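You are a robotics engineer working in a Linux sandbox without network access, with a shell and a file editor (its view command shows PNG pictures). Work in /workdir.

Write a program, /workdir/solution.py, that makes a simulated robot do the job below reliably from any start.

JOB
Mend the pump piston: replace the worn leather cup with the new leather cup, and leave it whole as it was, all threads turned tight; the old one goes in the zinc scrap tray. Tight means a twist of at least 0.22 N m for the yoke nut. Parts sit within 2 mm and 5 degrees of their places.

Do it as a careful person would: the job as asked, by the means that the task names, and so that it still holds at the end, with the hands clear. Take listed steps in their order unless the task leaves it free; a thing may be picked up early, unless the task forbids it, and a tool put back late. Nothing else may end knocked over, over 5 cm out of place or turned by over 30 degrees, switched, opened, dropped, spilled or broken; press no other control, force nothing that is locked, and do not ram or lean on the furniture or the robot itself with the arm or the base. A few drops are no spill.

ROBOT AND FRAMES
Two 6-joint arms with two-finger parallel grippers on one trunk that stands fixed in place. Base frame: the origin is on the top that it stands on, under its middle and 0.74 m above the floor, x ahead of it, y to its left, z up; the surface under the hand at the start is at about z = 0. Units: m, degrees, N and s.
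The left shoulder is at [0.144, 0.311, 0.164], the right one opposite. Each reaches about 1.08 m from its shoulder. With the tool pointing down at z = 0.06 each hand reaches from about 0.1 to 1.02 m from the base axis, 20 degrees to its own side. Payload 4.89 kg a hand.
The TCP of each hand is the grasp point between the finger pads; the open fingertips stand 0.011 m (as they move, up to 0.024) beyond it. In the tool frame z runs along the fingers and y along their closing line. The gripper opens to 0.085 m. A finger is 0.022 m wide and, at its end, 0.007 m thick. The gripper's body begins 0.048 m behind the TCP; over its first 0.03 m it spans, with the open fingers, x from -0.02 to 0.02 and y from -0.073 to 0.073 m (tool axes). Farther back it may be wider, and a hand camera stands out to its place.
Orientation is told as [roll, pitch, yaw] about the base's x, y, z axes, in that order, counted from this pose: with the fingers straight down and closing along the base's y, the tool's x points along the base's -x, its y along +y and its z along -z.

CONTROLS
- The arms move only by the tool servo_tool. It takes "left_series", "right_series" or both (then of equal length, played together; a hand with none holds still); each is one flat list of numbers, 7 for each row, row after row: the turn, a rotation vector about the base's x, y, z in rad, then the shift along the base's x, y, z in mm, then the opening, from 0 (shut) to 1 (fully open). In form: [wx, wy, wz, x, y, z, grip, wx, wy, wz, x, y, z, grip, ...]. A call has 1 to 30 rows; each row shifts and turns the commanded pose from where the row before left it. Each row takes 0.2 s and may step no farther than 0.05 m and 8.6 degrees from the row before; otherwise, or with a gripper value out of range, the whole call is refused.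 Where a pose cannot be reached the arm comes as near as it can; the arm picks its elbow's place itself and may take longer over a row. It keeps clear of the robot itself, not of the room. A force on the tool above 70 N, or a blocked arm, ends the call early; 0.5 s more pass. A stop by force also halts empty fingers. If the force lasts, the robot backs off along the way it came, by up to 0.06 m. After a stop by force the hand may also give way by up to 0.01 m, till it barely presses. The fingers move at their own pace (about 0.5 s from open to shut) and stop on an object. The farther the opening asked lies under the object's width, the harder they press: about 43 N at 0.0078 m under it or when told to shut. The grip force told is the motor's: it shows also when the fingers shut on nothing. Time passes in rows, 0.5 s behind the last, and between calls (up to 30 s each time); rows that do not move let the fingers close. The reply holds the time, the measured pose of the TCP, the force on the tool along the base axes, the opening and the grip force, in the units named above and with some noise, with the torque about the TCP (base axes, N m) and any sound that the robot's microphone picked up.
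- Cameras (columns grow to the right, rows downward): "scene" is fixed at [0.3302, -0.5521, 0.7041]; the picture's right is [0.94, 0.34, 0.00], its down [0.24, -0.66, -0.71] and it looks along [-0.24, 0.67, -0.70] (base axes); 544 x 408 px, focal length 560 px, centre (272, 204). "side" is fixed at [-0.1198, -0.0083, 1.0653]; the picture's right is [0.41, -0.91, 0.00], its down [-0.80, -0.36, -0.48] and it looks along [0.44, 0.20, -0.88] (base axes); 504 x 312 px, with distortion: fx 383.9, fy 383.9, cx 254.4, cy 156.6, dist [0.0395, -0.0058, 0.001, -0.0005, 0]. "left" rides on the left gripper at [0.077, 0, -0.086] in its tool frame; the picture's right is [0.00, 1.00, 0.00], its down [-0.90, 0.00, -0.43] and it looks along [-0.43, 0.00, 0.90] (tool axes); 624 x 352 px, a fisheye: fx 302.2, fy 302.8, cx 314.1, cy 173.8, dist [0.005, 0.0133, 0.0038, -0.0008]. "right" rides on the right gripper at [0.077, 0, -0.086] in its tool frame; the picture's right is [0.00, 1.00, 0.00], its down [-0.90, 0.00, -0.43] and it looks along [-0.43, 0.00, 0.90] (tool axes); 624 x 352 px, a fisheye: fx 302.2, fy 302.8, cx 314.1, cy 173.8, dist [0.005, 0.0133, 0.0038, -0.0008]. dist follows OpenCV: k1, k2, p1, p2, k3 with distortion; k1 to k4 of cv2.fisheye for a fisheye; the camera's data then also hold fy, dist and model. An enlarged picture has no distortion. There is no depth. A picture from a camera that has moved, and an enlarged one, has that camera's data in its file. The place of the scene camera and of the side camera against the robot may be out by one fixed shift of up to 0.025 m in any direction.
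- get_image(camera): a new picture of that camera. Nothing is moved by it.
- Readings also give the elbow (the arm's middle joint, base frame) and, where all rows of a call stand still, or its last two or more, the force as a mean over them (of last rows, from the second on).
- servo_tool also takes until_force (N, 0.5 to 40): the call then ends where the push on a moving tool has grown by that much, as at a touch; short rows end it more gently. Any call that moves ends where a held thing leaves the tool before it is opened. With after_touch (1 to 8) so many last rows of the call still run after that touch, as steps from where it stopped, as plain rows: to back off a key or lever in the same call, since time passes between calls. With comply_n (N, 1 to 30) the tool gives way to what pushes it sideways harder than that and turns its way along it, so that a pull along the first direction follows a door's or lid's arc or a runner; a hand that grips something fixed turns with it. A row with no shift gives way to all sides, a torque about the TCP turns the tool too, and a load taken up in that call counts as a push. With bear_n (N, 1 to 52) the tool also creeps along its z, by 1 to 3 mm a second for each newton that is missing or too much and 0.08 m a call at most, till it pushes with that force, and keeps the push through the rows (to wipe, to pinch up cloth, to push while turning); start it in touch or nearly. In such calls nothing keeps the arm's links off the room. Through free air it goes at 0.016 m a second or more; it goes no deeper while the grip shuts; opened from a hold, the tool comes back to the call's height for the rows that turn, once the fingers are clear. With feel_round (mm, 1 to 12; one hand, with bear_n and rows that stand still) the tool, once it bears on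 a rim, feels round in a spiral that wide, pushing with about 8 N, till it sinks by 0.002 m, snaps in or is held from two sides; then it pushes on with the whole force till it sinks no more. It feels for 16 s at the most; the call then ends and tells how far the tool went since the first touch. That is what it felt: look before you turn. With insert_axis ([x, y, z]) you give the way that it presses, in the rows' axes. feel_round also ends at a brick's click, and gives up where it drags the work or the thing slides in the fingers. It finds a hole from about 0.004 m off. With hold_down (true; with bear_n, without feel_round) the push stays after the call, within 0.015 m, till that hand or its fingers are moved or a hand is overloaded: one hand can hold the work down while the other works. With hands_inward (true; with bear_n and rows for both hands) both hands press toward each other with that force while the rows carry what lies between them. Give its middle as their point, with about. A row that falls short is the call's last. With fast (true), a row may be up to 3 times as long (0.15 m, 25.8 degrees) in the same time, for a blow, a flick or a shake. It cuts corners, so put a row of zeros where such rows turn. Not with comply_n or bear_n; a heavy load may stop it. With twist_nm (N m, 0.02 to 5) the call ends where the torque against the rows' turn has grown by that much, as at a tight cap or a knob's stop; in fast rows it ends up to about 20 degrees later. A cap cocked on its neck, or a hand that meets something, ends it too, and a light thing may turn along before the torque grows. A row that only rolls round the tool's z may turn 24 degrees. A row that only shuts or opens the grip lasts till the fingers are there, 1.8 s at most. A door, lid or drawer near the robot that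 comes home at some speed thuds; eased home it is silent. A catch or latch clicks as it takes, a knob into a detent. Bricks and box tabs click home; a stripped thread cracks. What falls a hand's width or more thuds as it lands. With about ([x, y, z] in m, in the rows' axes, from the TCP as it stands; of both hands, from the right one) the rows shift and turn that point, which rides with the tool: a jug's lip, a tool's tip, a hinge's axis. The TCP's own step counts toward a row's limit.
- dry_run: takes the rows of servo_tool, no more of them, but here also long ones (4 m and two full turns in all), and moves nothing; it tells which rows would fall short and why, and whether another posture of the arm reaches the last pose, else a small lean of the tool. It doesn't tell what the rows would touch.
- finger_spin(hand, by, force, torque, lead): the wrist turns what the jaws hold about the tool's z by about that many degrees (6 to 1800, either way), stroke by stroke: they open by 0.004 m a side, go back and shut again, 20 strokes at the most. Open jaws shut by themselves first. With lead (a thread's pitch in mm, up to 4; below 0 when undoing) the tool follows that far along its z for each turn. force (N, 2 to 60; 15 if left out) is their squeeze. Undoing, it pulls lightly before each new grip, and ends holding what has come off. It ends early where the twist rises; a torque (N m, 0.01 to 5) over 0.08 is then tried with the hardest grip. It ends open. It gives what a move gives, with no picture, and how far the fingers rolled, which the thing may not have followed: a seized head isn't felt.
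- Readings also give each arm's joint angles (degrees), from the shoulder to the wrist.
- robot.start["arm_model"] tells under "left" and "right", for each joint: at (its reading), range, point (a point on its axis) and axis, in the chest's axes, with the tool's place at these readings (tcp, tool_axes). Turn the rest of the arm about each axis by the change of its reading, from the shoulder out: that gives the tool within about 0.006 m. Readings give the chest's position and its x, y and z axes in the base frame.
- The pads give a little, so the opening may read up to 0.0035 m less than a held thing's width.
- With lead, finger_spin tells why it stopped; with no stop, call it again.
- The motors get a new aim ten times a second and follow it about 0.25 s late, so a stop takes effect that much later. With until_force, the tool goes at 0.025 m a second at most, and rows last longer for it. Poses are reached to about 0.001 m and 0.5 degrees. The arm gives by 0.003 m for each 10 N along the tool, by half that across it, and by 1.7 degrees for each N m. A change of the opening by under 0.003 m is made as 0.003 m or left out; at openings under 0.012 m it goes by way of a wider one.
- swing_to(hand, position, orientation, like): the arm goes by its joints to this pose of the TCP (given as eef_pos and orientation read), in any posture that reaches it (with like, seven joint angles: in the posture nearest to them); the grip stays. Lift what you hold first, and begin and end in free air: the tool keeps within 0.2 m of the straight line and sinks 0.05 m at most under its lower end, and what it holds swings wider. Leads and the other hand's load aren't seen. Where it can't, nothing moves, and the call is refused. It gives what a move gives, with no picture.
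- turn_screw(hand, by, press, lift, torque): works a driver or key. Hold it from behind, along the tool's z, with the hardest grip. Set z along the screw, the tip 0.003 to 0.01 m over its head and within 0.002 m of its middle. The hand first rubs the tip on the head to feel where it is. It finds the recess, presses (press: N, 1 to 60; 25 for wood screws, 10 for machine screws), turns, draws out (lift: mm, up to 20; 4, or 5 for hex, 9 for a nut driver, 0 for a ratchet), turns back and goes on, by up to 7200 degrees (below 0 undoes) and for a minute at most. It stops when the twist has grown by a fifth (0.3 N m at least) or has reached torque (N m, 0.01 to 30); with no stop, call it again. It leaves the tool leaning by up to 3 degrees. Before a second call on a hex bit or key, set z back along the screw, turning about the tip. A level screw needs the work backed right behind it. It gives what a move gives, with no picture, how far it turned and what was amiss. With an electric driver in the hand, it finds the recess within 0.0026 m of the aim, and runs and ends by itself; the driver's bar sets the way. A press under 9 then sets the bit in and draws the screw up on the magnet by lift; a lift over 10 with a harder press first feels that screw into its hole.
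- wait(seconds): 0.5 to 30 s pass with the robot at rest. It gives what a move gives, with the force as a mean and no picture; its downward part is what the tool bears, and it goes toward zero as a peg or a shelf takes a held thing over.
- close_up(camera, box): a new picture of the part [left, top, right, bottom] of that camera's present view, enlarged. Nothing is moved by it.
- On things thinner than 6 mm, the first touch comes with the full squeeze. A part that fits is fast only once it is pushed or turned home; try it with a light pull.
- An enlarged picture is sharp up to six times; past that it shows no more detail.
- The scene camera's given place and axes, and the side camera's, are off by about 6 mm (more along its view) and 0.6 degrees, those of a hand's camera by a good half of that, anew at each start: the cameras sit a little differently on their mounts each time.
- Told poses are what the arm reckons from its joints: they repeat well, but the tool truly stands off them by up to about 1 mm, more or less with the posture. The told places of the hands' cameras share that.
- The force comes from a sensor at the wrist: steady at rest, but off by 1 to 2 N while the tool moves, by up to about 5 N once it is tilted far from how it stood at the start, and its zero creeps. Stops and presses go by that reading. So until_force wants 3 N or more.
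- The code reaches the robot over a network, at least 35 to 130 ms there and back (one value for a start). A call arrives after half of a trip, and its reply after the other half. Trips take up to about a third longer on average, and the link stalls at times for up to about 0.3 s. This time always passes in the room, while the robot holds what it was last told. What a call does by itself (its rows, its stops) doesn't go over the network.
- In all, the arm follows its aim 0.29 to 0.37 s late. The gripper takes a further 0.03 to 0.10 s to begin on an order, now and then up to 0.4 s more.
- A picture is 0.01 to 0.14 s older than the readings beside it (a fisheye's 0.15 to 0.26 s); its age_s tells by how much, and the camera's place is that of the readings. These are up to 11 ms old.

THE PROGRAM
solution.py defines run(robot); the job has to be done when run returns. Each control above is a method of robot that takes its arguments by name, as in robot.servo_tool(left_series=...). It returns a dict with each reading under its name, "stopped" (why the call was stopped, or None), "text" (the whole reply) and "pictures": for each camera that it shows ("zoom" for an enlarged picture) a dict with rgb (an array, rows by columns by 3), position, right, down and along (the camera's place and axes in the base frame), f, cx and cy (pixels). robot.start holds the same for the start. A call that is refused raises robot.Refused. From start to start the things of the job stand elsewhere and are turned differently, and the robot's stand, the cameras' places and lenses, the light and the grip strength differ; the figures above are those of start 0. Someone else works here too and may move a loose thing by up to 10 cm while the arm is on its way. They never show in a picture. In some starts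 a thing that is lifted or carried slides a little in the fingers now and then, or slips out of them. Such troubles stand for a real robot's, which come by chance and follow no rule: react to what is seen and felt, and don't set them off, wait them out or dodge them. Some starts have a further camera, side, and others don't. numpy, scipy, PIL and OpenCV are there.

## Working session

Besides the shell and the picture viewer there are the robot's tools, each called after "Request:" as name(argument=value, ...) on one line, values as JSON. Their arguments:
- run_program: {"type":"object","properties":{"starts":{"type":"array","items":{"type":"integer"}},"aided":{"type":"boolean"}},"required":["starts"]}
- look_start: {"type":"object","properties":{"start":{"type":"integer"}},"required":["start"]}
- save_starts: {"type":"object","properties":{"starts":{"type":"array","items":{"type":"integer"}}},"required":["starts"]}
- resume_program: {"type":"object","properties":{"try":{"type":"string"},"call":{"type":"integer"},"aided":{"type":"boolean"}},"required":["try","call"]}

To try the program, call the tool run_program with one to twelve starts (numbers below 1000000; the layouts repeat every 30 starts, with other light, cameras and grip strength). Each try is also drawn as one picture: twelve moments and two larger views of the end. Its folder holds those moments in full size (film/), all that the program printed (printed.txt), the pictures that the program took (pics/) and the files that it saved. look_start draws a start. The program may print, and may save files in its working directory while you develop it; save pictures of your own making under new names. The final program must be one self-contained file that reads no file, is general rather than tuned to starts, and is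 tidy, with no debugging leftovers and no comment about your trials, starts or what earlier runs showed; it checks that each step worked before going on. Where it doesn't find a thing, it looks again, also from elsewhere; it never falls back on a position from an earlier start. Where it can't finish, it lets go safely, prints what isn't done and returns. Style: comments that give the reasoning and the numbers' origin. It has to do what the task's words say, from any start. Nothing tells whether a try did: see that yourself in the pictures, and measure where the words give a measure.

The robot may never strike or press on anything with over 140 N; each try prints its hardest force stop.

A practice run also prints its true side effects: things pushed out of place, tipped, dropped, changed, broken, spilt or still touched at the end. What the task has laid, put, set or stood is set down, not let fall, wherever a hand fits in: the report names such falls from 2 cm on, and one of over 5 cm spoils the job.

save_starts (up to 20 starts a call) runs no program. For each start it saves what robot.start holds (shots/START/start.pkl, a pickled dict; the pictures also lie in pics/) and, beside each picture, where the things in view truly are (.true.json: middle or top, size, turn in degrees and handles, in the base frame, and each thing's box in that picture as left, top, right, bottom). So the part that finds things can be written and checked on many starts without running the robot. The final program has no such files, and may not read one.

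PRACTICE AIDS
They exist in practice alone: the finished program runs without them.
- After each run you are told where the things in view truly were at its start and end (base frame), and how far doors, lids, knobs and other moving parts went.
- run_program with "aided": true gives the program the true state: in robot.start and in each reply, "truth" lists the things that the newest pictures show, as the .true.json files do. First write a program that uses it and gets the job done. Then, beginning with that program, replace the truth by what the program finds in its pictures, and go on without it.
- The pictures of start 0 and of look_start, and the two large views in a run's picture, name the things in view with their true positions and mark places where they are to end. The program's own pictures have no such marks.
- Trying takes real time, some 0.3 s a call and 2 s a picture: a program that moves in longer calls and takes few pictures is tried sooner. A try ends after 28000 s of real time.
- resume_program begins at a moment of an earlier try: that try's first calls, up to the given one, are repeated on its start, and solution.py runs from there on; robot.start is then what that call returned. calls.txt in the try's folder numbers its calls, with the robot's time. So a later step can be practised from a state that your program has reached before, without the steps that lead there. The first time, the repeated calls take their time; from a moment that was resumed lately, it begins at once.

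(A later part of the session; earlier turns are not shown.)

```bash
cd /workdir && cmp solution.py final_a.py && echo same && ls -d runs/059_* && for d in runs/059_*; do echo "$d: $(tr '\n' '|' < $d/printed.txt)"; done; grep -nE "open\(|pickle|truth|imwrite|\.save\(|import os|import json" solution.py
```

```text
same
runs/059_start70020
runs/059_start70051
runs/059_start70083
runs/059_start70114
runs/059_start70146
runs/059_start70177
runs/059_start70210
runs/059_start70241
runs/059_start70274
runs/059_start70305
runs/059_start70336
runs/059_start70369
runs/059_start70020: Setback: the yoke nut does not lie as it was last seen.|Done: new cup fitted, ring and nut back on and tight, worn cup in the tray.|
runs/059_start70051: Done: new cup fitted, ring and nut back on and tight, worn cup in the tray.|
runs/059_start70083: Setback: the new leather cup has left the fingers.|Setback: the new leather cup has left the fingers.|Done: new cup fitted, ring and nut back on and tight, worn cup in the tray.|
runs/059_start70114: Setback: the yoke nut does not lie as it was last seen.|Done: new cup fitted, ring and nut back on and tight, worn cup in the tray.|
runs/059_start70146: Done: new cup fitted, ring and nut back on and tight, worn cup in the tray.|
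runs/059_start70177: Setback: the new leather cup does not lie as it was last seen.|Done: new cup fitted, ring and nut back on and tight, worn cup in the tray.|
runs/059_start70210: Done: new cup fitted, ring and nut back on and tight, worn cup in the tray.|
runs/059_start70241: Done: new cup fitted, ring and nut back on and tight, worn cup in the tray.|
runs/059_start70274: Done: new cup fitted, ring and nut back on and tight, worn cup in the tray.|
runs/059_start70305: Done: new cup fitted, ring and nut back on and tight, worn cup in the tray.|
runs/059_start70336: Done: new cup fitted, ring and nut back on and tight, worn cup in the tray.|
runs/059_start70369: Done: new cup fitted, ring and nut back on and tight, worn cup in the tray.|
```

View /workdir/runs/059_start70083/film.png

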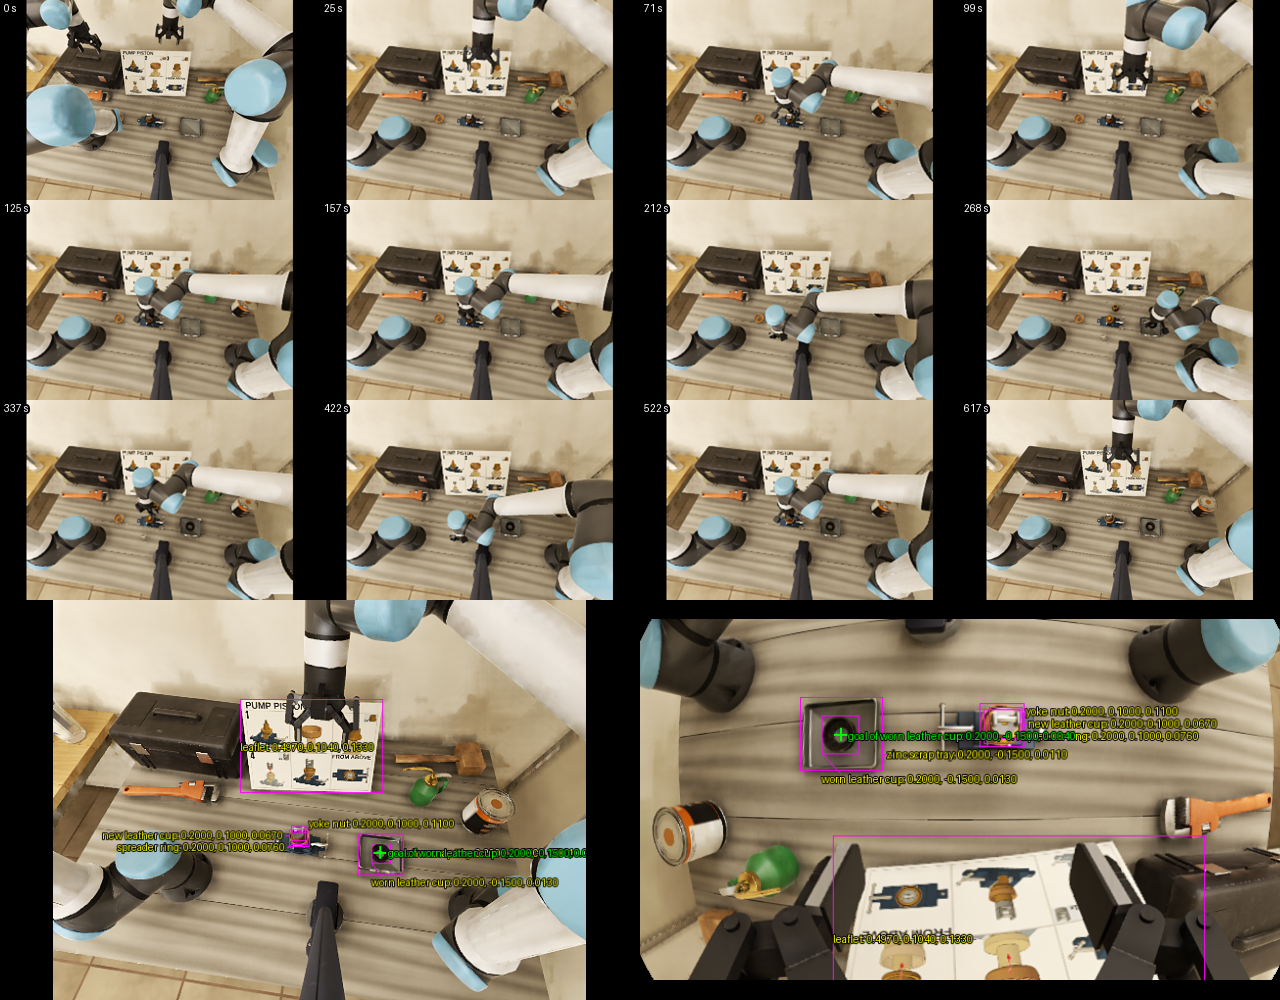

